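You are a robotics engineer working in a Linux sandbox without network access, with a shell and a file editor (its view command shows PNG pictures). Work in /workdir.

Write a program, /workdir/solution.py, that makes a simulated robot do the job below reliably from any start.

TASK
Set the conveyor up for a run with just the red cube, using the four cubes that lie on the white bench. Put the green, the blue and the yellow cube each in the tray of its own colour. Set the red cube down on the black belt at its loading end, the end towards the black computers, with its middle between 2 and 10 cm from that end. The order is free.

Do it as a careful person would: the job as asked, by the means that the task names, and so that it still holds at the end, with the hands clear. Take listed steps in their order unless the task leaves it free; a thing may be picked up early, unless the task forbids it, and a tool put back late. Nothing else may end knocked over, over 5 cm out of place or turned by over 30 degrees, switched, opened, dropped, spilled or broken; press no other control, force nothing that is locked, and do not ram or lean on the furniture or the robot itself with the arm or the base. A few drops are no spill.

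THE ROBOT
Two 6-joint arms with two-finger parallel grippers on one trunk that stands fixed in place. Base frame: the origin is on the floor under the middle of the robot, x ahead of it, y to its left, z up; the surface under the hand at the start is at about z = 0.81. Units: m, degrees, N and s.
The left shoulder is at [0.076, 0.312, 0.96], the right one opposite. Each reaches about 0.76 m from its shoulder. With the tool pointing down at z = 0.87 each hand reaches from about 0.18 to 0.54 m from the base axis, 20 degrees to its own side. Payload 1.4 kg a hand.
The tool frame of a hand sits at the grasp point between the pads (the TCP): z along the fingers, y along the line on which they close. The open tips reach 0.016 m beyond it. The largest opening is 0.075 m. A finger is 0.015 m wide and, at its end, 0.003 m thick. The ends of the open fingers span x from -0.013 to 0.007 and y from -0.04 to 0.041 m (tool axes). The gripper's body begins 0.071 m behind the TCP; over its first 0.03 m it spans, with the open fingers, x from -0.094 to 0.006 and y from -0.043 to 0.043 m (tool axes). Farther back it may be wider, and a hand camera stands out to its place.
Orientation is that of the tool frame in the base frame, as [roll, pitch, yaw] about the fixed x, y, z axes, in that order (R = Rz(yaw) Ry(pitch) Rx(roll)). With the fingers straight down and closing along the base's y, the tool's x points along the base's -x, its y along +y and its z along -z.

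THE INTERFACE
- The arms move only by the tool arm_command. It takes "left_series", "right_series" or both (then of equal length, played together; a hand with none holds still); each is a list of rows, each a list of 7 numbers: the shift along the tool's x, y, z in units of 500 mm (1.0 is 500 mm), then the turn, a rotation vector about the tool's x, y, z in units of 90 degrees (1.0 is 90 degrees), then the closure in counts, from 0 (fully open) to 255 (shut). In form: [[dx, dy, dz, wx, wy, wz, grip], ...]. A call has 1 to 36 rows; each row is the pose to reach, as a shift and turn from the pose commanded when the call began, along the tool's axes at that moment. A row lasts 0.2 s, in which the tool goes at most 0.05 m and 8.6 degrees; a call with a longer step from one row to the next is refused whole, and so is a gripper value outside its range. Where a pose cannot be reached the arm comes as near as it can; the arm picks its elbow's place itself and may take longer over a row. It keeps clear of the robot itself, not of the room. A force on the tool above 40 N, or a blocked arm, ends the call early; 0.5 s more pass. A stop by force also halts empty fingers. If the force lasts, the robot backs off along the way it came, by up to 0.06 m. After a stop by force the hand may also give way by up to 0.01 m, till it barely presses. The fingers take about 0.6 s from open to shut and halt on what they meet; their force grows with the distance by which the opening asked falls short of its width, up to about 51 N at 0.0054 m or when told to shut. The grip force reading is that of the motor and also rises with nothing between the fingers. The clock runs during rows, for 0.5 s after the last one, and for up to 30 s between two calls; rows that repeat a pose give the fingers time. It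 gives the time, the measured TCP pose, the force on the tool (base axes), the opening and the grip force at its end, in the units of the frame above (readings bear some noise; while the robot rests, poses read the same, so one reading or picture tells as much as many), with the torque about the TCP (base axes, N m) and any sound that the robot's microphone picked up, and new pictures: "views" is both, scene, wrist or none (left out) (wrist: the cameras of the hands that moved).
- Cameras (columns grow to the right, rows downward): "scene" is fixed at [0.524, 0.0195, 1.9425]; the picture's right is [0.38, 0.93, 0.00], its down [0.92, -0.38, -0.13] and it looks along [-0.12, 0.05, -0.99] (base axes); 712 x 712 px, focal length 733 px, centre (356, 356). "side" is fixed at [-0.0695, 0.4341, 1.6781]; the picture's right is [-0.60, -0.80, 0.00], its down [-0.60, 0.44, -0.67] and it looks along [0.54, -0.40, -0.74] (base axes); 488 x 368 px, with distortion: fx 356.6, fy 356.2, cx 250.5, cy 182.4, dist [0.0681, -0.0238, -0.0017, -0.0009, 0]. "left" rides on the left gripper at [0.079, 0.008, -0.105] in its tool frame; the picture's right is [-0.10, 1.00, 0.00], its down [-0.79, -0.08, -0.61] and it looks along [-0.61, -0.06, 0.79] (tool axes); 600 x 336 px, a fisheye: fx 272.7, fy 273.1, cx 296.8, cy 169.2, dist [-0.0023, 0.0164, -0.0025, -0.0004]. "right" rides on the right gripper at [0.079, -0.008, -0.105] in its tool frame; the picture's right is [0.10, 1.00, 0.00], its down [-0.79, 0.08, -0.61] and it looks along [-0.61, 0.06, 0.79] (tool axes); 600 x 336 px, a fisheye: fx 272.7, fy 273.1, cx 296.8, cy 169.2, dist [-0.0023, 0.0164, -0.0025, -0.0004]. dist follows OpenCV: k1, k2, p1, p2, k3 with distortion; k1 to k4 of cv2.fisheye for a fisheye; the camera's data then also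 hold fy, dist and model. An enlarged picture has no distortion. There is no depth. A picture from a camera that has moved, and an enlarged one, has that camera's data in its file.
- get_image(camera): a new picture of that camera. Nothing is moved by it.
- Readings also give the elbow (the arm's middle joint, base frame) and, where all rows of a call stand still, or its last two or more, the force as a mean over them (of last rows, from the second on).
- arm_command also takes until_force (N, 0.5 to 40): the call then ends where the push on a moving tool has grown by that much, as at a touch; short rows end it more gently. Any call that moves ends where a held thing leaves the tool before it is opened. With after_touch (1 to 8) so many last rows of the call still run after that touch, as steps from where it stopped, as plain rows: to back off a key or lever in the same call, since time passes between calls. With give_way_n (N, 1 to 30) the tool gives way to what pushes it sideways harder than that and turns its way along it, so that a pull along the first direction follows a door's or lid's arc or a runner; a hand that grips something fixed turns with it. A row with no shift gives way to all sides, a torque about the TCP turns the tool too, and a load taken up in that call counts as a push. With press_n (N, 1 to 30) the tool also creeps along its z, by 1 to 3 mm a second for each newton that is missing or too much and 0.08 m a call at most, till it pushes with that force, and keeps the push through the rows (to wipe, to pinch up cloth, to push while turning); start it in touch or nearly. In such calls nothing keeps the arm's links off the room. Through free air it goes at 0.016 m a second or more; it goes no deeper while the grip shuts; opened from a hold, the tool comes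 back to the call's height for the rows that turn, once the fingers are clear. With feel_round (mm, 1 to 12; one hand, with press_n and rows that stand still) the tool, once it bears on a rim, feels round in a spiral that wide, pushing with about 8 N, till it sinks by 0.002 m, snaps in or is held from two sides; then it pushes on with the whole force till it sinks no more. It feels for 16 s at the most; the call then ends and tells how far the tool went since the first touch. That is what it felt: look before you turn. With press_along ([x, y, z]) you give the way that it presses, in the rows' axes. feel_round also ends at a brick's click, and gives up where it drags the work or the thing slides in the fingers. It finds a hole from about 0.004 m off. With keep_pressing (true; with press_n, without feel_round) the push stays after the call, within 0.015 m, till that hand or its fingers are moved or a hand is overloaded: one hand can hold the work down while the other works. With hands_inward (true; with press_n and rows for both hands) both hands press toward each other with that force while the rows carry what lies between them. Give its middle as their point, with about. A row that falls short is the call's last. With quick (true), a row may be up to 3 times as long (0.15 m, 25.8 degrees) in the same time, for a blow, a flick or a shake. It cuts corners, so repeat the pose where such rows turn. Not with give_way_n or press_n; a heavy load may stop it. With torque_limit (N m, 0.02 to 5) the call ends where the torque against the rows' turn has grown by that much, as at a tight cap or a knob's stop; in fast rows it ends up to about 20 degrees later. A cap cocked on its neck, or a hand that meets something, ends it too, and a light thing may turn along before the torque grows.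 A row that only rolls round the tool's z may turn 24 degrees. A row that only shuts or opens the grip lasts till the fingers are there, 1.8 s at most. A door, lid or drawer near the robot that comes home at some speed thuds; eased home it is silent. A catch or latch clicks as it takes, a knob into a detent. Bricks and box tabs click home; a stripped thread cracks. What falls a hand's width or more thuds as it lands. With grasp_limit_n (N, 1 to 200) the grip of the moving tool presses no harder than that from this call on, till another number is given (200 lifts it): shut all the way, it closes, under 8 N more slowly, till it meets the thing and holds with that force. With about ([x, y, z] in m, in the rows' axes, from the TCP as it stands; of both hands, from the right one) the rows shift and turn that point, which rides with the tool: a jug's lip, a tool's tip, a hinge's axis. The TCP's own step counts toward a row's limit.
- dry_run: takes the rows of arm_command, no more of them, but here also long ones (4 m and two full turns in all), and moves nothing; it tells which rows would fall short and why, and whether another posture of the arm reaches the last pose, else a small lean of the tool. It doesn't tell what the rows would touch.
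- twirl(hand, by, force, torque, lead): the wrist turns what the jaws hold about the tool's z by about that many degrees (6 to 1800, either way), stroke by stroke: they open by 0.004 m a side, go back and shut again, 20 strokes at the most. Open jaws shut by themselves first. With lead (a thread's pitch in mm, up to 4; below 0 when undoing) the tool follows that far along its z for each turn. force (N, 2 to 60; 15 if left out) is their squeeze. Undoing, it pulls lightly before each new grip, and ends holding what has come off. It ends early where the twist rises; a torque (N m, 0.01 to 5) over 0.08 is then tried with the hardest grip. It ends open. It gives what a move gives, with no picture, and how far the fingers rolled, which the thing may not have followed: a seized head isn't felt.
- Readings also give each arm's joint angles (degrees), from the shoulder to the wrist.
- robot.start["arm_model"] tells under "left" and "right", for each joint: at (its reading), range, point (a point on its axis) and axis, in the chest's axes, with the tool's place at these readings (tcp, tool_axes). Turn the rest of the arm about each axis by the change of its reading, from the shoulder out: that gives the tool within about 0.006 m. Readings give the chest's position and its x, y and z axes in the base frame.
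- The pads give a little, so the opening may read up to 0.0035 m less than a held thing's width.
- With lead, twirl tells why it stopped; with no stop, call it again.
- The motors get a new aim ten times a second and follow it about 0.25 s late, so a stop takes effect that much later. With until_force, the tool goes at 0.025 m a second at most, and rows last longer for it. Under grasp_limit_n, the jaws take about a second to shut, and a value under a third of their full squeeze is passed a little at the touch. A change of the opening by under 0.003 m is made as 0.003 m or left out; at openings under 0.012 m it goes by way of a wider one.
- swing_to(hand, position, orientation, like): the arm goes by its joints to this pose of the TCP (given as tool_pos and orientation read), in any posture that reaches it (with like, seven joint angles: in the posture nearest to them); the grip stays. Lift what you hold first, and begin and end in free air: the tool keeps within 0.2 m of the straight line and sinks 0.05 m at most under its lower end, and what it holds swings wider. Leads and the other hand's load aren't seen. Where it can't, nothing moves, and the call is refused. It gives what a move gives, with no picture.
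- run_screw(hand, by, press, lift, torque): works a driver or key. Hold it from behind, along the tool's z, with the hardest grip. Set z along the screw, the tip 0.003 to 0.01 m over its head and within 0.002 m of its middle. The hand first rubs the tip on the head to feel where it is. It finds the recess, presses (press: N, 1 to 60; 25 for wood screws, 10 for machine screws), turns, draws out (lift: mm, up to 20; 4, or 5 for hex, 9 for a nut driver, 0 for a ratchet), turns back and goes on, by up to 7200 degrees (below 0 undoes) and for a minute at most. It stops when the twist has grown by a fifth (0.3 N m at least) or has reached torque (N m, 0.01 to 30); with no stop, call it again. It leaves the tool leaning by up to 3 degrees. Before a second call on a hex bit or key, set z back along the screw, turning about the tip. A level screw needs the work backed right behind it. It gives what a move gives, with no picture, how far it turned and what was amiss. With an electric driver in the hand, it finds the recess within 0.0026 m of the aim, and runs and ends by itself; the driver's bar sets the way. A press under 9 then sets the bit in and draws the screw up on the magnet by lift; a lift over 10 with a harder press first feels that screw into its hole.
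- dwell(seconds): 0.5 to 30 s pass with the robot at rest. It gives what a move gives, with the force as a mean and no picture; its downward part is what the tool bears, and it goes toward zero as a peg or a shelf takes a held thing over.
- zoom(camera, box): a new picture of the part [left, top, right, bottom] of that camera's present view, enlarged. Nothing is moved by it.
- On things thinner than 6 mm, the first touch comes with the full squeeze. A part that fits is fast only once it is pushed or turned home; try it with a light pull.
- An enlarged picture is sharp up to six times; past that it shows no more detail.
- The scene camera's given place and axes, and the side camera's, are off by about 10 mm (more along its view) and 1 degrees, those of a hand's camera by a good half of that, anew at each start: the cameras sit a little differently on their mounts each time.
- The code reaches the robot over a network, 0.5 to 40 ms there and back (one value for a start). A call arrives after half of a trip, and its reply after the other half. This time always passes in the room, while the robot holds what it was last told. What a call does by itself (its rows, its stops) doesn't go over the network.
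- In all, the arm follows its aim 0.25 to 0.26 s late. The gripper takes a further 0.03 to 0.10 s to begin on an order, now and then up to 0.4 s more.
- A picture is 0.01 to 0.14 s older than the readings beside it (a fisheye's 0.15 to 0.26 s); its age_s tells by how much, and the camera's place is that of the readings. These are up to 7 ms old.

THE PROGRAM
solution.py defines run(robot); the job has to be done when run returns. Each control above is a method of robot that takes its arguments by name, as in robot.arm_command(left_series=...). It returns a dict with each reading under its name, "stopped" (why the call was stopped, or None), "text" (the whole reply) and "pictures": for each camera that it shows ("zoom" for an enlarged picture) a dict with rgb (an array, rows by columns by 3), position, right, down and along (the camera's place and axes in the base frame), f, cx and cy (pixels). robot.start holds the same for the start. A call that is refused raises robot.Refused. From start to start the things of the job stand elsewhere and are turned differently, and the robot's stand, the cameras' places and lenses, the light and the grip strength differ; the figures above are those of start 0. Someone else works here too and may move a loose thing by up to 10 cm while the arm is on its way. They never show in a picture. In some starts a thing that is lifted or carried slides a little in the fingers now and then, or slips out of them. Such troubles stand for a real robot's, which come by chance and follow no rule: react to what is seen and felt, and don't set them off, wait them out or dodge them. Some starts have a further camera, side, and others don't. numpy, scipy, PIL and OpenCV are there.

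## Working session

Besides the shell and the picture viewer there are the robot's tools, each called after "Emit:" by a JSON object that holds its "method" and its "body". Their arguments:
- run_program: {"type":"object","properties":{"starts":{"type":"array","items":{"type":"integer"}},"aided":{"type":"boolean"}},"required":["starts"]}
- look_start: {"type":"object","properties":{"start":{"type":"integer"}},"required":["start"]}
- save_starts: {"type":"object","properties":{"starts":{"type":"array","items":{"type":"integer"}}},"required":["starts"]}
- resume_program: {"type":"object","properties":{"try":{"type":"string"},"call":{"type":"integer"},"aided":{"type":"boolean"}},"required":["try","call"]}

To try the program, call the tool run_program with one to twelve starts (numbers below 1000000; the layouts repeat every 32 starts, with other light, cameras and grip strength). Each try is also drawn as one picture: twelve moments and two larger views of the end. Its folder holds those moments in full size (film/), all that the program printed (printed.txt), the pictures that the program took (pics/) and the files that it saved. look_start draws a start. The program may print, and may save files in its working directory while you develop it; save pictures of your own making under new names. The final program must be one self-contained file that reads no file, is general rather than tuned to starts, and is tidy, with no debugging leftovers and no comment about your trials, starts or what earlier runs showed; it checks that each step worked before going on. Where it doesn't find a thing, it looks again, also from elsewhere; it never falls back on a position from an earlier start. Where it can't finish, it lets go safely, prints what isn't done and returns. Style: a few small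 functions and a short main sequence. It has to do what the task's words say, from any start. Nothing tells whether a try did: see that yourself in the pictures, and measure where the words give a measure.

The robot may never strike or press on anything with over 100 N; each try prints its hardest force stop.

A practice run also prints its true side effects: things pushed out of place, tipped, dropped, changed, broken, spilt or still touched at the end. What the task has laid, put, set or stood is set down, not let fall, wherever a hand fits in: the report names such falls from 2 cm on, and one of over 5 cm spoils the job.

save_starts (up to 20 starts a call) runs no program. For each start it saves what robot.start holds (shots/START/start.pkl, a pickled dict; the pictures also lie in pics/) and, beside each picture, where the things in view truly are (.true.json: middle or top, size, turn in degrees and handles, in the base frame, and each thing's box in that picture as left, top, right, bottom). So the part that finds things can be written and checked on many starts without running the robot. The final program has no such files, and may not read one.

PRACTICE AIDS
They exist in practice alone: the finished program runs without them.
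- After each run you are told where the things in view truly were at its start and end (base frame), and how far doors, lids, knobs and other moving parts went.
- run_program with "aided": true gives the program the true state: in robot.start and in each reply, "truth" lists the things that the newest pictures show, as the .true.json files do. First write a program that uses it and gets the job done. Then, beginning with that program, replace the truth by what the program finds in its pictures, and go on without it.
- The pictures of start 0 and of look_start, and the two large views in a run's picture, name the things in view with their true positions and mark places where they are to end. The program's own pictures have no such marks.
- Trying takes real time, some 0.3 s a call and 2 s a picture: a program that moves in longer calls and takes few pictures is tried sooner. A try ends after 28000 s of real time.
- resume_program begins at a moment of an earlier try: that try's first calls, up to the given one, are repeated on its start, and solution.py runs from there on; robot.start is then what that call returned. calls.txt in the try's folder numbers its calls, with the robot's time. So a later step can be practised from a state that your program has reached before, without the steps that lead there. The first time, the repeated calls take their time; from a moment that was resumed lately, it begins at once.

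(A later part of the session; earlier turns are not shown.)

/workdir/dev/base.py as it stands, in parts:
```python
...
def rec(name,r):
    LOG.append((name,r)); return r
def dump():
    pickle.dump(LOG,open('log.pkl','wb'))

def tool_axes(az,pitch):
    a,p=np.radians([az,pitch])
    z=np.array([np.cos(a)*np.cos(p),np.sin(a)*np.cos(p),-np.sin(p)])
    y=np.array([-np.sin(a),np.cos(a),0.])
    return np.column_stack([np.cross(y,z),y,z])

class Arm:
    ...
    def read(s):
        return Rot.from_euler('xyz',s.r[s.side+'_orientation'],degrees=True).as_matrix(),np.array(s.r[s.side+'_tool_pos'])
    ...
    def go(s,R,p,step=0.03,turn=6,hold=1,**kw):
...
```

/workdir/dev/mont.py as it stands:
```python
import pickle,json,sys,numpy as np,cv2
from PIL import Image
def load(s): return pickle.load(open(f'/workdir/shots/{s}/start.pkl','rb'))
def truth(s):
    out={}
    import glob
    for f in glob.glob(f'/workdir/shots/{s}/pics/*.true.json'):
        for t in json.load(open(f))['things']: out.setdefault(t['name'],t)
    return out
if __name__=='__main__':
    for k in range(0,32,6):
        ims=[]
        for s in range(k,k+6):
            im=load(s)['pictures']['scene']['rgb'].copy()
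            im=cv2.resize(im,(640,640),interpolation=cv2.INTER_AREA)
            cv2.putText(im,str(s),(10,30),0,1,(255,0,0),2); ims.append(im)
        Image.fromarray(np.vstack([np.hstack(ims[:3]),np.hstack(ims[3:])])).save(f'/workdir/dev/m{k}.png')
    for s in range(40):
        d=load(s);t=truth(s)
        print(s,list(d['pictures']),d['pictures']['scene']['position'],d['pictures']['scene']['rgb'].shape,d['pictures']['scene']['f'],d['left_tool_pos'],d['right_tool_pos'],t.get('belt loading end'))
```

Emit:
{"method": "run_program", "body": {"starts": [3], "aided": true}}

```text
start 3: the program ran to its end; ended at 40 s after 31 calls; force stops 0; side effects: none; picture: runs/003_start3/film.png
truly, at the start (base frame, m): yellow cube middle [0.595, 0.253, 0.912], turned 106.0 degrees; yellow tray middle [0.493, 0.253, 0.916], turned 23.0 degrees; blue cube middle [0.593, 0.047, 0.912], turned 58.0 degrees; blue tray middle [0.45, 0.078, 0.916], turned 9.0 degrees; green cube middle [0.597, -0.019, 0.912], turned -157.0 degrees; green tray middle [0.592, -0.162, 0.916], turned -74.0 degrees; red cube middle [0.515, -0.05, 0.912], turned -14.0 degrees; belt loading end top [0.754, 0.003, 0.955], turned -92.0 degrees; stabiliser button middle [0.789, -0.353, 0.879], slid to -0.0 (shut 0.0, open 0.002); corner jig middle [0.814, -0.155, 0.901], turned -90.0 degrees; near computer button middle [0.758, -0.492, 1.048], slid to -0.0 (shut 0.0, open 0.002)
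truly, at the end (base frame, m): yellow cube middle [0.595, 0.253, 0.912], turned 106.0 degrees; yellow tray middle [0.493, 0.253, 0.916], turned 23.0 degrees; blue cube middle [0.593, 0.047, 0.912], turned 58.0 degrees; blue tray middle [0.45, 0.078, 0.916], turned 9.0 degrees; green cube middle [0.597, -0.019, 0.912], turned -157.0 degrees; green tray middle [0.592, -0.162, 0.916], turned -74.0 degrees; red cube middle [0.515, -0.05, 0.912], turned -14.0 degrees; belt loading end top [0.754, 0.003, 0.955], turned -92.0 degrees; belt conveyor middle [0.785, 0.248, 0.941], turned -92.0 degrees; near computer button middle [0.758, -0.492, 1.048], slid to -0.0 (shut 0.0, open 0.002); stabiliser button middle [0.789, -0.353, 0.879], slid to -0.0 (shut 0.0, open 0.002); corner jig middle [0.814, -0.155, 0.901], turned -90.0 degrees
truly, parts that move: stabiliser button slides from 0 (shut) to 2 (open) mm: -0 at the start, -0 to -0 on the way, -0 at the end; near computer button slides from 0 (shut) to 2 (open) mm: -0 at the start, -0 to -0 on the way, -0 at the end
 -0.7, 1.2] w 0.022 0.0 None t 37.1
left cmd [0.558 0.128 1.05 ] err mm [-136.1   61.4  -48.9] rot [ 0.1 -0.3  0.1] F [1.3, -0.7, 0.9] w 0.0 39.4 None t 38.2
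left cmd [0.558 0.128 1.05 ] err mm [-136.1   61.5  -49. ] rot [ 0.1 -0.3  0.1] F [-0.4, -0.4, 1.0] w 0.075 0.0 None t 39.5
dict_keys(['stopped', 'text', 'time_s', 'left_tool_pos', 'left_orientation', 'left_wrist_force', 'left_mean force', 'left_ft_torque', 'left_width', 'left_grip_force', 'left_joint angles', 'left_elbow', 'right_tool_pos', 'right_orientation', 'right_wrist_force', 'right_mean force', 'right_ft_torque', 'right_width', 'right_grip_force', 'right_joint angles', 'right_elbow', "left joints allow a turn about the tool's z of", 'chest position', 'chest axes', 'truth', 'pictures']) [{'name': 'yellow cube', 'centre': [0.595, 0.253, 0.912], 'size': [0.025, 0.025, 0.025], 'yaw': 106.0, 'tilt': 0, 'foot_top_z': [0.9, 0.925]}, {'name': 'yellow tray', 'centre': [0.493, 0.253, 0.916], 'size': [0.095, 0.095, 0.032], 'yaw': 23.0, 'tilt': 0, 'foot_top_z': [0.9, 0.932]}, {'name': 'blue cube', 'centre': [0.593, 0.047, 0.912], 'size': [0.025, 0.025, 0.025], 'yaw': 58.0, 'tilt': 0, 'foot_top_z': [0.9, 0.925]}, {'name': 'blue tray', 'centre': [0.45, 0.078, 0.916], 'size': [0.095, 0.095, 0.032], 'yaw': 9.0, 'tilt': 0, 'foot_top_z': [0.9, 0.932]}, {'name': 'green cube', 'centre': [0.597, -0.019, 0.912], 'size': [0.025, 0.025, 0.025], 'yaw': -157.0, 'tilt': 0, 'foot_top_z': [0.9, 0.925]}, {'name': 'green tray', 'centre': [0.592, -0.162, 0.916], 'size': [0.095, 0.095, 0.032], 'yaw': -74.0, 'tilt': 0, 'foot_top_z': [0.9, 0.932]}, {'name': 'red cube', 'centre': [0.515, -0.05, 0.912], 'size': [0.025, 0.025, 0.025], 'yaw': -14.0, 'tilt': 0, 'foot_top_z': [0.9, 0.925]}, {'name': 'belt loading end', 'top': [0.754, 0.003, 0.955], 'size': [0.09, 0.09], 'yaw': -92.0}, {'name': 'belt conveyor', 'centre': [0.785, 0.248, 0.941], 'size': [0.662, 0.198, 0.082], 'yaw': -92.0, 'tilt': 0, 'foot_top_z':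 [0.9, 0.982]}, {'name': 'near computer button', 'centre': [0.758, -0.492, 1.048], 'handles': [[0.756, -0.492, 1.048]], 'moves': 'slides', 'axis': [1.0, 0.0, 0.0], 'now': -0.0, 'shut_open': [0.0, 0.002]}, {'name': 'stabiliser button', 'centre': [0.789, -0.353, 0.879], 'handles': [[0.788, -0.353, 0.879]], 'moves': 'slides', 'axis': [1.0, 0.0, 0.0], 'now': -0.0, 'shut_open': [0.0, 0.002]}, {'name': 'corner jig', 'centre': [0.814, -0.155, 0.901], 'size': [0.108, 0.126, 0.003], 'yaw': -90.0, 'tilt': 0, 'foot_top_z': [0.9, 0.903]}]
```

```bash
cd /workdir/runs/003_start3 && ls . pics film && cat printed.txt | cut -c1-260 | head -90
```

```text
.:
calls.txt
film
film.png
log.pkl
pics
printed.txt
solution.py

film:
00_0s.png
01_7s.png
02_7s.png
03_11s.png
04_15s.png
05_21s.png
06_21s.png
07_26s.png
08_32s.png
09_37s.png
10_37s.png
11_40s.png

pics:
000_left.json
000_left.png
000_right.json
000_right.png
000_scene.json
000_scene.png
000_side.json
000_side.png
003_left.json
003_left.png
003_scene.json
003_scene.png
004_zoom.json
004_zoom.png
005_left.json
005_left.png
005_scene.json
005_scene.png
006_zoom.json
006_zoom.png
007_left.json
007_left.png
007_scene.json
007_scene.png
030_left.json
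030_left.png
031_left.json
031_left.png
032_left.json
032_left.png
034_left.json
034_left.png
035_left.json
035_left.png
/workdir/runs/003_start3 ['.link', 'solution.py', 'printed.txt', 'pics']
left cmd [0.3058 0.2978 1.0855] err mm [ -1.4  -0.7 -51.5] rot [-0.  -0.1 -0.2] F [3.2, -0.9, 1.2] w 0.075 0.1 None t 1.9
right cmd [ 0.3936 -0.3006  1.0848] err mm [ -1.   -0.7 -79.4] rot [ 0.   0.3 -0.2] F [-4.6, -0.1, -3.7] w 0.075 0.1 None t 3.4
left cmd [0.66 0.1  1.15] err mm [ -2.2   4.6 -46.7] rot [-0.4 -0.1  0.6] F [-8.5, 4.2, -0.9] w 0.075 0.1 None t 7.3
time_s: 7.3
left_tool_pos: [0.6578, 0.1046, 1.1033]
left_orientation: [-55.1, 89.6, -74.5]
left_wrist_force: [-8.5, 4.2, -0.9]
left_ft_torque: [-0.03, 0.05, 0.04]
left_width: 0.075
left_grip_force: 0.1
left_joint angles: [17.6, 27.3, 0.0, 87.5, -25.0, 88.2, 0.3]
left_elbow: [0.194, 0.2571, 1.195]
right_tool_pos: [0.3928, -0.3013, 1.0056]
right_orientation: [179.6, -1.0, 179.8]
right_wrist_force: [-3.2, 0.2, -3.2]
right_ft_torque: [0.02, -0.05, -0.02]
right_width: 0.075
right_grip_force: 0.1
right_joint angles: [-0.4, 25.3, 0.0, 67.8, 87.9, 89.6, -0.2]
right_elbow: [0.1931, -0.3008, 1.1988]
left joints allow a turn about the tool's z of: [110.0, -110.0]
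chest position: [0.0001, -0.0001, 0.9601]
chest axes: [[1.0, 0.0, 0.0], [0.0, 1.0, 0.0], [0.0, 0.0, 1.0]]
left cmd [0.64 0.1  1.19] err mm [  3.6   1.4 -54.7] rot [-0.1  0.4  0.1] F [4.4, -1.7, 0.3] w 0.075 0.1 None t 11.1
left cmd [0.55 0.12 1.05] err mm [ -0.4   0.3 -45.2] rot [ 0.3 -0.9 -0.3] F [0.1, -1.3, 1.7] w 0.075 0.0 None t 15.3
left hand would fall short: row 3, 4, 5, 6, 7, 8 (row 3: the arm can't take that pose from this posture; short by 0.013 m and 0.0 degrees; no clear posture reaches the last pose from here)
left cmd [0.75 0.03 1.05] err mm [-133.7   62.8  -40.1] rot [-0.2 -1.7 -0.2] F [-0.8, -0.6, 2.0] w 0.075 0.1 None t 16.5
time_s: 16.5
left_tool_pos: [0.6163, 0.0928, 1.0099]
left_orientation: [179.5, 41.7, 159.5]
left_wrist_force: [-0.8, -0.6, 2.0]
left_ft_torque: [0.04, -0.1, -0.02]
left_width: 0.075
left_grip_force: 0.1
left_joint angles: [20.6, 58.2, 0.0, 17.3, 62.8, 90.6, 0.0]
left_elbow: [0.289, 0.2141, 1.0989]
left hand out of reach, approached as far as the arm can: row 3 (row 3: the arm can't take that pose from this posture; short by 0.012 m and 0.0 degrees)
right_tool_pos: [0.3931, -0.3014, 1.0059]
right_orientation: [179.6, -0.9, 179.8]
right_wrist_force: [-2.9, -0.7, -2.2]
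right_ft_torque: [-0.02, -0.05, -0.04]
right_width: 0.075
right_grip_force: 0.0
right_joint angles: [-0.4, 25.3, 0.0, 67.7, 87.9, 89.6, -0.3]
right_elbow: [0.1931, -0.3008, 1.1988]
left joints allow a turn about the tool's z of: [20.0, -20.0]
chest position: [0.0001, -0.0001, 0.9601]
chest axes: [[1.0, 0.0, 0.0], [0.0, 1.0, 0.0], [0.0, 0.0, 1.0]]
left cmd [0.55 0.12 1.05] err mm [-134.    60.1  -48.8] rot [ 0.1 -0.2  0.2] F [2.6, -2.7, 1.4] w 0.075 0.0 None t 18.9
left cmd [0.552 0.12  1.05 ] err mm [-135.6   60.8  -49.1] rot [ 0.1 -0.2  0.3] F [0.2, -0.5, 1.1] w 0.075 0.0 None t 19.8
left cmd [0.554 0.12  1.05 ] err mm [-137.4   61.   -49.1] rot [ 0.1 -0.2  0.3] F [-2.0, -0.7, -0.6] w 0.075 0.0 None t 20.7
left cmd [0.556 0.12  1.05 ] err mm [-139.1   61.6  -49.9] rot [ 0.1 -0.1  0.3] F [-3.2, -0.6, -1.1] w 0.075 0.0 None t 21.6
left cmd [0.558 0.12  1.05 ] err mm [-139.9   62.   -51.8] rot [0.2 0.1 0.2] F [-4.2, 0.2, -2.4] w 0.075 0.0 None t 22.6
left cmd [0.558 0.122 1.05 ] err mm [-139.4   61.8  -51.7] rot [0.2 0.1 0.2] F [-3.6, -0.8, -1.9] w 0.075 0.0 None t 23.5
left cmd [0.558 0.124 1.05 ] err mm [-138.6   61.7  -51.9] rot [0.2 0.1 0.2] F [-2.7, -0.7, -1.0] w 0.075 0.0 None t 24.4
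left cmd [0.558 0.126 1.05 ] err mm [-137.9   61.7  -51.6] rot [0.2 0.1 0.3] F [-3.0, 0.3, -0.6] w 0.075 0.1 None t 25.4
left cmd [0.558 0.128 1.05 ] err mm [-137.6   61.1  -51.6] rot [0.2 0.  0.3] F [-1.5, -1.6, -1.1] w 0.075 0.1 None t 26.3
left cmd [0.558 0.128 1.052] err mm [-137.6   61.2  -53.5] rot [0.2 0.  0.3] F [-1.3, -0.4, -0.6] w 0.075 0.0 None t 27.2
left cmd [0.558 0.128 1.054] err mm [-136.9   60.9  -53.6] rot [ 0.1 -0.1  0.3] F [-1.9, 0.4, -1.7] w 0.075 0.1 None t 28.1
left cmd [0.558 0.128 1.056] err mm [-137.3   61.4  -55.1] rot [0.2 0.  0.3] F [-0.7, -0.7, -2.2] w 0.075 0.0 None t 29.1
left cmd [0.558 0.128 1.058] err mm [-136.5   61.2  -53.7] rot [ 0.1 -0.1  0.3] F [-3.1, -0.6, -2.6] w 0.075 0.1 None t 30.0
left cmd [0.558 0.128 1.056] err mm [-136.5   61.2  -51.7] rot [ 0.1 -0.1  0.3] F [-0.7, -0.2, -0.9] w 0.075 0.1 None t 30.9
left cmd [0.558 0.128 1.054] err mm [-136.2   61.1  -49.6] rot [ 0.1 -0.1  0.3] F [0.2, -1.1, 0.6] w 0.075 0.1 None t 31.8
left cmd [0.558 0.128 1.052] err mm [-135.4   61.6  -47.9] rot [ 0.  -0.3  0.2] F [1.0, -1.3, 1.7] w 0.075 0.1 None t 32.8
left cmd [0.558 0.128 1.05 ] err mm [-136.    61.6  -48.8] rot [ 0.1 -0.2  0.2] F [1.1, -1.8, 2.3] w 0.075 0.1 None t 33.7
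left cmd [0.558 0.128 1.05 ] err mm [-136.    61.5  -48.9] rot [ 0.1 -0.2  0.3] F [-0.2, 0.1, 0.7] w 0.057 0.2 None t 34.8
left cmd [0.558 0.128 1.05 ] err mm [-136.1   61.3  -48.9] rot [ 0.1 -0.2  0. ] F [0.9, -0.4, 1.1] w 0.04 0.1 None t 36.0
left cmd [0.558 0.128 1.05 ] err mm [-136.1   61.5  -48.9] rot [ 0.1 -0.3  0.1] F [1.1, -0.7, 1.2] w 0.022 0.0 None t 37.1
left cmd [0.558 0.128 1.05 ] err mm [-136.1   61.4  -48.9] rot [ 0.1 -0.3  0.1] F [1.3, -0.7, 0.9] w 0.0 39.4 None t 38.2
left cmd [0.558 0.128 1.05 ] err mm [-136.1   61.5  -49. ] rot [ 0.1 -0.3  0.1] F [-0.4, -0.4, 1.0] w 0.075 0.0 None t 39.5
dict_keys(['stopped', 'text', 'time_s', 'left_tool_pos', 'left_orientation', 'left_wrist_force', 'left_mean force', 'left_ft_torque', 'left_width', 'left_grip_force', 'left_joint angles', 'left_elbow', 'right_tool_pos', 'right_orientation', 'right_wrist_force'
```

```bash
cd /workdir/runs/003_start3 && cat pics/004_zoom.json; python3 -c "
from PIL import Image
a=[Image.open(f'pics/{n}.png') for n in ['004_zoom','006_zoom']]
print(a[0].size)
w=Image.new('RGB',(a[0].width*2,a[0].height))
for i,x in enumerate(a): w.paste(x,(i*x.width,0))
w.save('/workdir/dev/v.png')
a=[Image.open(f'pics/{n}_left.png') for n in ['003','005','007','030','031','032','034','035']]
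w=Image.new('RGB',(1800,336*3))
for i,x in enumerate(a): w.paste(x,(i%3*600,i//3*336))
w.save('/workdir/dev/w.png')
"
```

```text
{"position": [0.5685, 0.0537, 1.9008], "right": [-0.2227, 0.9749, 0.0], "down": [0.9687, 0.2213, -0.1124], "along": [-0.1096, -0.025, -0.9937], "f": 2064.7, "cx": 126.0, "cy": 109.5, "age_s": 0.104}(712, 712)
```

View /workdir/dev/v.png

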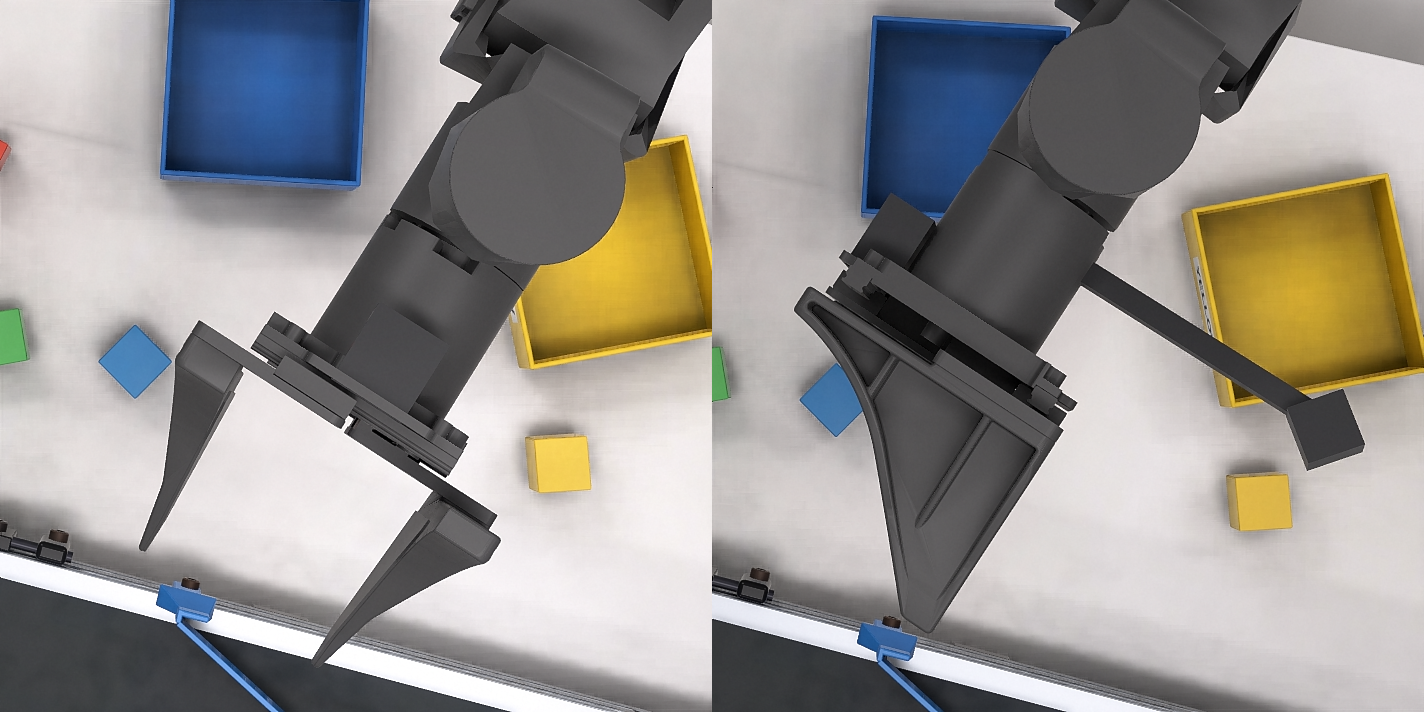

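View /workdir/dev/w.png

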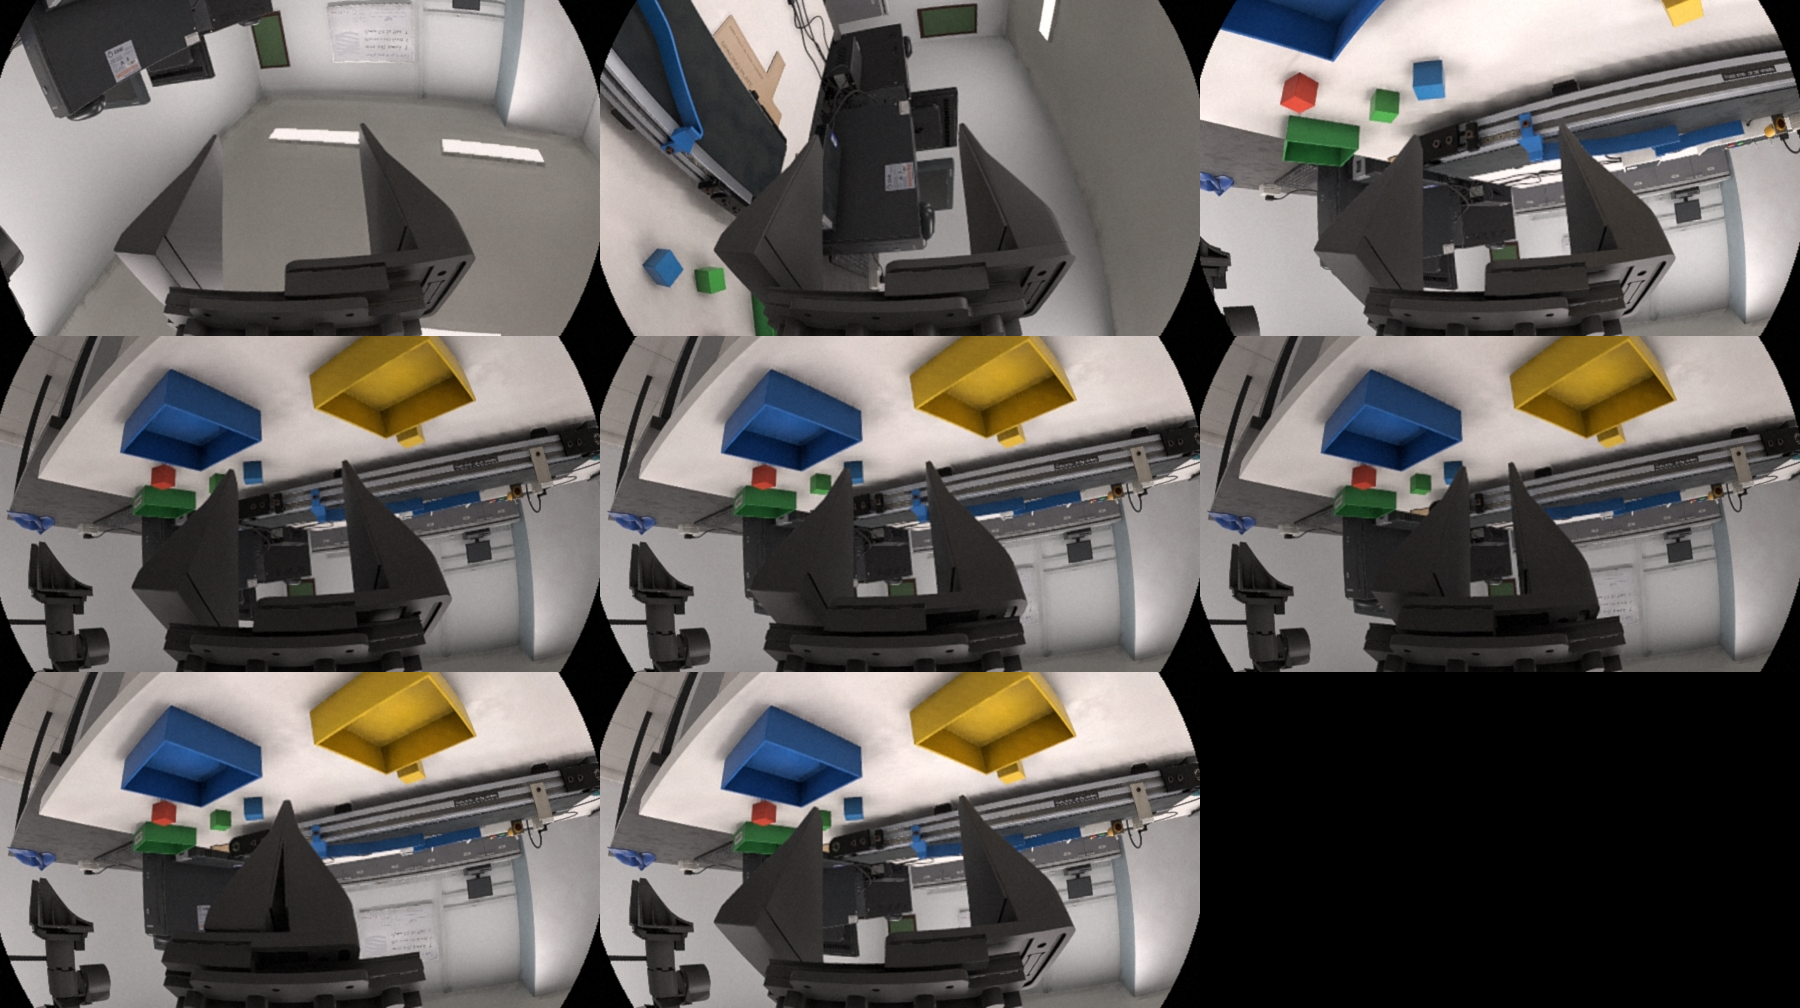

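```bash
cd /workdir/dev && cat > plan0.py <<'E'
import numpy as np
from scipy.spatial.transform import Rotation as Rot
from base import tool_axes
from mont import *
SIGN={'left':1,'right':-1}
def ik(side,R,p):
    w=p-0.1663*R[:,2]-0.044*R[:,0]-[0.06,0.3*SIGN[side],0.96]
    q1=np.arctan2(w[1],w[0])
    c,s=np.cos(q1),np.sin(q1)
    M=np.array([[c,s,0],[-s,c,0],[0,0,1]])@R
    z=M[:,2]
    q6=np.arcsin(z[1]); phi=np.arctan2(z[0],z[2])
    x0=np.array([np.cos(phi),0,-np.sin(phi)])
    q7=np.arctan2(np.cross(x0,M[:,0])@z,x0@M[:,0])
    u=np.array([np.hypot(w[0],w[1])-0.02-0.074*np.sin(phi),w[2]-0.074*np.cos(phi)])
    d=np.linalg.norm(u);a,b=0.264,0.2522
    spare=a+b-d
    if spare<0: return None,spare
    bend=np.arccos((d*d-a*a-b*b)/(2*a*b))
    q2=np.arctan2(u[0],u[1])-np.arctan2(b*np.sin(bend),a+b*np.cos(bend))
    q4=bend+np.radians(13.76)
    phi=phi%(2*np.pi)
    return np.degrees([q1,q2,q4,phi-q2-q4,q6,q7]),spare
def hand(side,w):
    P=[]
    for z,x0,t in [(0.016,-0.009,0.003),(0.005,-0.014,0.005),(-0.01,-0.023,0.007),(-0.025,-0.033,0.010),(-0.04,-0.046,0.013),(-0.058,-0.07,0.025),(-0.07,-0.094,0.025)]:
        for s in(-1,1):
            for x in (x0,0.006):
                for y in (w/2,w/2+t): P.append([x,s*y,z])
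    for z in(-0.075,-0.09):
        for x in (-0.094,0.006):
            for y in(-0.043,0,0.043):P.append([x,y,z])
    n=len(P)
    c=np.array([0.087,0.008*SIGN[side],-0.118]);al=np.array([-0.61,0,0.79]);dn=np.array([0.79,0,0.61])
    for i in(-1,1):
        for j in(-1,1):
            for k in(-1,1):P.append(c+0.012*(i*al+j*dn+k*np.array([0,1,0])))
    for x in(0.06,0.04,0.02):
        for z in(-0.122,-0.11):P.append([x,c[1]*.7,z])
    return np.array(P),n
def boxd(P,c,yaw,half,top):
    a=np.radians(yaw);d=P[:,:2]-c[:2]
    u=np.abs(np.column_stack([d@[np.cos(a),np.sin(a)],d@[-np.sin(a),np.cos(a)]]))-half
    q=np.column_stack([u,P[:,2]-top])
    return np.linalg.norm(np.maximum(q,0),axis=1)+np.minimum(q.max(1),0)
def ok(q): return q is not None and abs(q[3])<85 and abs(q[4])<80 and abs(q[5])<110
if __name__=='__main__':
  for s in range(32):
    t=truth(s);b=np.array(t['belt loading end']['top'])
    out=f'{s:2d} '
    for col in['yellow','blue','green','red']:
        c=t[col+' cube'];best=None
        obs=[(np.array(v['centre']),v['yaw'],v['size'][0]/2,v['foot_top_z'][1]) for k,v in t.items() if ('cube' in k or 'tray' in k) and k!=col+' cube']
        obs.append((b+[0.01,0.27,0],-2,np.array([0.07,0.34]),0.957))
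        for side in {'yellow':['left'],'blue':['left','right'],'green':['right'],'red':['left','right']}[col]:
            H,n=hand(side,0.05)
            for az in c['yaw']%90+np.array([-180,-90,0,90]):
                for pitch in range(30,95,3):
                    R=tool_axes(az,pitch);p=np.array([*c['centre'][:2],0.919])
                    q,sp=ik(side,R,p)
                    if not ok(q) or sp<0.008 or not ok(ik(side,R,p+[0,0,0.05])[0]):continue
                    P=H@R.T+p
                    cl=min(min(boxd(P,*o).min() for o in obs),P[n:,2].min()-0.9)
                    sc=min(cl,0.02)+pitch*1e-5
                    if best is None or sc>best[0]:best=(sc,side[0],round(az),pitch,round(cl*1000))
        out+=f'{col[0]}:{str(best[1:]) if best else None:24s}'
    for side in SIGN:
        best=None
        p=b+[-0.02,0.015*SIGN[side],0.02]
        for az in range(-60,60,2):
            for pitch in range(0,60):
                q,sp=ik(side,tool_axes(az,pitch),p)
                if ok(q) and sp>0.004 and (best is None or pitch>best[0]):best=(pitch,az)
        out+=f' {side[0]}{best}'
    print(out)
E
python3 -c "
from plan0 import *
d=load(0)
for h in SIGN: print(ik(h,Rot.from_euler('xyz',d[h+'_orientation'],degrees=True).as_matrix(),np.array(d[h+'_tool_pos'])),d[h+'_joint angles'])
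"; python3 plan0.py
```

```text
(array([36.16453546,  1.30677571, 90.75057975, 87.53252154,  0.56727826,
       35.86656577]), np.float64(0.11212449409838093)) [-36.2, 1.3, 0.0, 90.7, 87.6, 90.6, -35.9]
(array([-7.34042645e-02,  2.69000634e+01,  9.33717351e+01,  6.05258067e+01,
       -5.03811614e-01, -2.73388183e-01]), np.float64(0.11957393903355368)) [-0.1, 26.9, 0.0, 93.4, 60.5, 90.5, -0.3]
 0 y:('l', -32, 78, 29)      b:('l', 18, 75, 28)       g:('r', 21, 66, 6)        r:('r', 28, 72, 20)        l(30, -34) r(30, 20)
 1 y:('l', -18, 51, 33)      b:('r', 16, 51, 11)       g:('r', 66, 45, 13)       r:('r', 14, 72, 37)        lNone r(26, 6)
 2 y:('l', 3, 63, 2)         b:('l', -63, 54, 12)      g:('r', 33, 54, 26)       r:('r', -5, 63, 21)        l(10, -26) r(22, 12)
 3 y:('l', 16, 63, 31)       b:('l', -32, 51, 10)      g:('r', 23, 42, 16)       r:('r', -14, 63, 46)       l(17, -30) r(17, 22)
 4 y:('l', -50, 66, 39)      b:('l', -45, 69, 39)      g:('r', 22, 54, 26)       r:('r', 61, 66, 23)        l(17, -30) r(17, 22)
 5 y:('l', 2, 54, 16)        b:('r', 36, 54, 12)       g:('r', 0, 60, 3)         r:('r', 19, 75, 28)        lNone r(26, 6)Traceback (most recent call last):
  File "/workdir/dev/plan0.py", line 66, in <module>
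    out+=f'{col[0]}:{str(best[1:]) if best else None:24s}'
                    ^^^^^^^^^^^^^^^^^^^^^^^^^^^^^^^^^^^^^
TypeError: unsupported format string passed to NoneType.__format__
```

```bash
cd /workdir/dev && sed -i "s/{str(best\[1:\]) if best else None:24s}/{str(best[1:] if best else None):22s}/" plan0.py && python3 plan0.py
```

```text
 0 y:('l', -32, 78, 29)    b:('l', 18, 75, 28)     g:('r', 21, 66, 6)      r:('r', 28, 72, 20)      l(30, -34) r(30, 20)
 1 y:('l', -18, 51, 33)    b:('r', 16, 51, 11)     g:('r', 66, 45, 13)     r:('r', 14, 72, 37)      lNone r(26, 6)
 2 y:('l', 3, 63, 2)       b:('l', -63, 54, 12)    g:('r', 33, 54, 26)     r:('r', -5, 63, 21)      l(10, -26) r(22, 12)
 3 y:('l', 16, 63, 31)     b:('l', -32, 51, 10)    g:('r', 23, 42, 16)     r:('r', -14, 63, 46)     l(17, -30) r(17, 22)
 4 y:('l', -50, 66, 39)    b:('l', -45, 69, 39)    g:('r', 22, 54, 26)     r:('r', 61, 66, 23)      l(17, -30) r(17, 22)
 5 y:('l', 2, 54, 16)      b:('r', 36, 54, 12)     g:('r', 0, 60, 3)       r:('r', 19, 75, 28)      lNone r(26, 6)
 6 y:('l', -48, 57, 23)    b:('l', -64, 48, 4)     g:None                  r:('l', -38, 63, 22)     l(23, -24) r(8, 20)
 7 y:('l', -46, 66, 43)    b:('l', -30, 57, 23)    g:('r', -10, 45, 23)    r:('r', 17, 66, 42)      l(17, -30) r(17, 22)
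 8 y:('l', 18, 66, 11)     b:('l', -18, 63, 38)    g:('r', 33, 48, 15)     r:('r', 5, 63, 30)       l(17, -30) r(17, 22)
 9 y:('l', 23, 78, 60)     b:('l', -18, 69, 50)    g:('r', 26, 63, 31)     r:('r', 46, 75, 27)      l(25, -28) r(34, 10)
10 y:('l', -9, 60, 30)     b:('l', -32, 54, 16)    g:('r', -1, 45, 15)     r:('r', 24, 60, 25)      l(17, -30) r(17, 22)
11 y:('l', -6, 60, 45)     b:('r', 26, 57, 24)     g:('r', 38, 63, 30)     r:('r', 18, 81, 44)      lNone r(26, 6)
12 y:('l', 17, 72, 38)     b:('l', -47, 69, 45)    g:('r', 39, 54, 34)     r:('r', 147, 93, 90)     l(25, -28) r(34, 10)
13 y:('l', 3, 69, 50)      b:('r', 33, 51, 17)     g:('r', -13, 54, 28)    r:('r', 27, 78, 20)      lNone r(26, 6)
14 y:('l', -42, 54, 48)    b:('l', -47, 45, 20)    g:('r', 7, 54, 16)      r:('r', 7, 75, 27)       lNone r(26, 6)
15 y:('l', 0, 48, 8)       b:('l', 12, 54, 11)     g:('r', 55, 45, -4)     r:('r', 33, 66, 32)      l(17, -30) r(17, 22)
16 y:('l', 10, 63, 44)     b:('l', -36, 54, 17)    g:('r', 21, 57, 38)     r:('r', 53, 75, 23)      l(10, -26) r(22, 12)
17 y:('l', 23, 48, 3)      b:('l', -47, 48, 32)    g:('r', 1, 51, 18)      r:('r', -20, 72, 32)     lNone r(26, 6)
18 y:('l', 9, 66, 7)       b:('l', -62, 57, 17)    g:('r', -19, 36, 6)     r:('r', 60, 60, 26)      l(17, -30) r(17, 22)
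19 y:('l', -77, 39, 13)    b:('r', 66, 45, 9)      g:('r', -5, 48, 11)     r:('r', 10, 75, 29)      lNone r(26, 6)
20 y:('l', 36, 60, 42)     b:('l', -1, 60, 32)     g:('r', 5, 36, 6)       r:('l', -74, 60, 26)     l(17, -30) r(17, 22)
21 y:('l', -61, 57, 5)     b:('l', 5, 51, 3)       g:None                  r:('l', -43, 66, 43)     l(23, -24) r(8, 20)
22 y:('l', 8, 57, 23)      b:('r', 5, 42, 1)       g:('r', 4, 48, 16)      r:('r', 94, 57, 23)      l(10, -26) r(22, 12)
23 y:('l', 5, 57, 55)      b:('l', -39, 45, 15)    g:('r', -5, 54, 32)     r:('r', 1, 63, 14)       lNone r(26, 6)
24 y:('l', -66, 51, 21)    b:('r', 35, 54, 15)     g:('r', 74, 54, 5)      r:('r', 60, 72, 21)      l(10, -26) r(22, 12)
25 y:('l', -52, 66, 43)    b:('l', 25, 66, 32)     g:('r', 6, 48, 14)      r:('r', 46, 60, 21)      l(17, -30) r(17, 22)
26 y:('l', 24, 63, 37)     b:('l', 8, 45, -4)      g:('r', 19, 63, 27)     r:('r', 6, 72, 15)       lNone r(26, 6)
27 y:('l', -33, 60, 19)    b:('r', 3, 51, 10)      g:('r', -23, 51, 13)    r:('r', 63, 72, 26)      lNone r(26, 6)
28 y:('l', -54, 54, 16)    b:('l', -31, 54, 9)     g:('r', 49, 39, 1)      r:('r', 64, 60, 30)      l(17, -30) r(17, 22)
29 y:('l', -40, 39, 12)    b:('l', 0, 48, 15)      g:('r', -16, 48, 19)    r:('r', 90, 57, 14)      l(17, -30) r(17, 22)
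30 y:('l', -3, 66, 17)     b:('r', 18, 45, 25)     g:('r', -32, 42, 19)    r:('r', 14, 72, 26)      lNone r(26, 6)
31 y:('l', -39, 60, 32)    b:('l', 3, 57, 27)      g:('r', -4, 36, -26)    r:('r', 84, 42, 8)       l(23, -24) r(8, 20)
```

```bash
cd /workdir/dev && cat > col.py <<'E'
from mont import *
def proj(c,P):
    d=np.atleast_2d(P)-c['position']
    return np.column_stack([c['cx']+c['f']*(d@c['right'])/(d@c['along']),c['cy']+c['f']*(d@c['down'])/(d@c['along'])])
import collections
S=collections.defaultdict(list)
for s in range(40):
    c=load(s)['pictures']['scene'];t=truth(s);im=c['rgb'].astype(np.float32)
    g=im.min(2);w=np.median(im[g>np.percentile(g,85)],axis=0)
    hsv=cv2.cvtColor(im/w,cv2.COLOR_RGB2HSV)
    S['white'].append(w)
    for th in json.load(open(f'/workdir/shots/{s}/pics/000_scene.true.json'))['things']:
        if 'box' not in th or not any(k in th['name'] for k in('cube','tray','jig')):continue
        l,tp,r,b=th['box'];h=hsv[tp:b,l:r].reshape(-1,3);h=h[(h[:,1]>(0.2 if 'jig' in th['name'] else 0.33))&(h[:,2]>0.15)]
        if len(h)<50:continue
        h[:,0]=(h[:,0]+60)%360-60
        S[th['name']].append(np.median(h,0))
np.set_printoptions(precision=2,suppress=True)
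for k,v in S.items():
    v=np.array(v);print(k,len(v),v.min(0),np.median(v,0),v.max(0))
E
python3 col.py
```

```text
white 40 [nan nan nan] [nan nan nan] [nan nan nan]
yellow cube 39 [44.86  0.57  0.92] [46.46  0.62  1.  ] [52.7   0.69  1.03]
yellow tray 39 [43.64  0.67  0.65] [45.01  0.75  0.71] [46.74  0.8   0.82]
blue cube 39 [207.12   0.5    0.76] [208.86   0.58   0.81] [210.56   0.66   0.87]
blue tray 39 [215.71   0.57   0.53] [216.59   0.66   0.56] [218.22   0.7    0.61]
green cube 39 [115.72   0.4    0.72] [121.97   0.45   0.78] [126.57   0.51   0.81]
green tray 39 [126.22   0.45   0.41] [131.35   0.52   0.45] [134.25   0.58   0.49]
red cube 39 [5.01 0.55 0.78] [6.1  0.65 0.87] [7.62 0.68 0.94]
corner jig 21 [31.3   0.2   0.69] [33.65  0.28  0.76] [35.83  0.33  0.84]
numpy/_core/fromnumeric.py:3860: RuntimeWarning: Mean of empty slice.
  return _methods._mean(a, axis=axis, dtype=dtype,
numpy/_core/_methods.py:136: RuntimeWarning: invalid value encountered in divide
  ret = um.true_divide(
```

```bash
cd /workdir && cat dev/base.py > solution.py && cat >> solution.py <<'E'

def to(a,R,p,n=2,**kw):
    for k in range(n):
        a.R,a.p=a.read()
        a.go(R,p,**(kw if k==n-1 else {}))
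def run(robot):
    rec('start',robot.start)
    T={t['name']:t for t in robot.start['truth']}
    L=Arm(robot,'left');Rr=Arm(robot,'right')
    for a,s in ((L,1),(Rr,-1)):
        to(a,a.R,[a.p[0],a.p[1],0.99],1)
        to(a,tool_axes(60*s,75),[0.2,s*0.55,1.03],1)
    rec('scene',robot.get_image(camera='scene'))
    rec('side',robot.get_image(camera='side'))
    b=np.array(T['belt loading end']['top'])
    for a,s,names in ((L,1,['yellow cube','blue cube']),(Rr,-1,['red cube','green cube'])):
        to(a,tool_axes(0,70),[0.42,s*0.28,1.0],2,views='wrist')
        rec('zoom',robot.zoom(camera=a.side,box=[180,10,420,210]))
        a.grip=85
        for n in names:
            c=np.array(T[n]['centre'])
            az=np.degrees(np.arctan2(c[1]-0.3*s,c[0]-0.06))
            for pitch in (46,38):
                R=tool_axes(az,pitch)
                to(a,R,c+[0,0,0.06]-0.03*R[:,2],2,views='wrist')
                rec('zoom',robot.zoom(camera=a.side,box=[200,10,400,190]))
        to(a,tool_axes(-25*s,15),b+[-0.03,0.02*s,0.06],3,views='both')
        rec('zoom',robot.zoom(camera=a.side,box=[150,0,450,250]))
        to(a,tool_axes(0,70),[0.42,s*0.28,1.0],1)
        to(a,tool_axes(60*s,75),[0.2,s*0.55,1.03],1)
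    dump()
E
```

```text
(no output)
```

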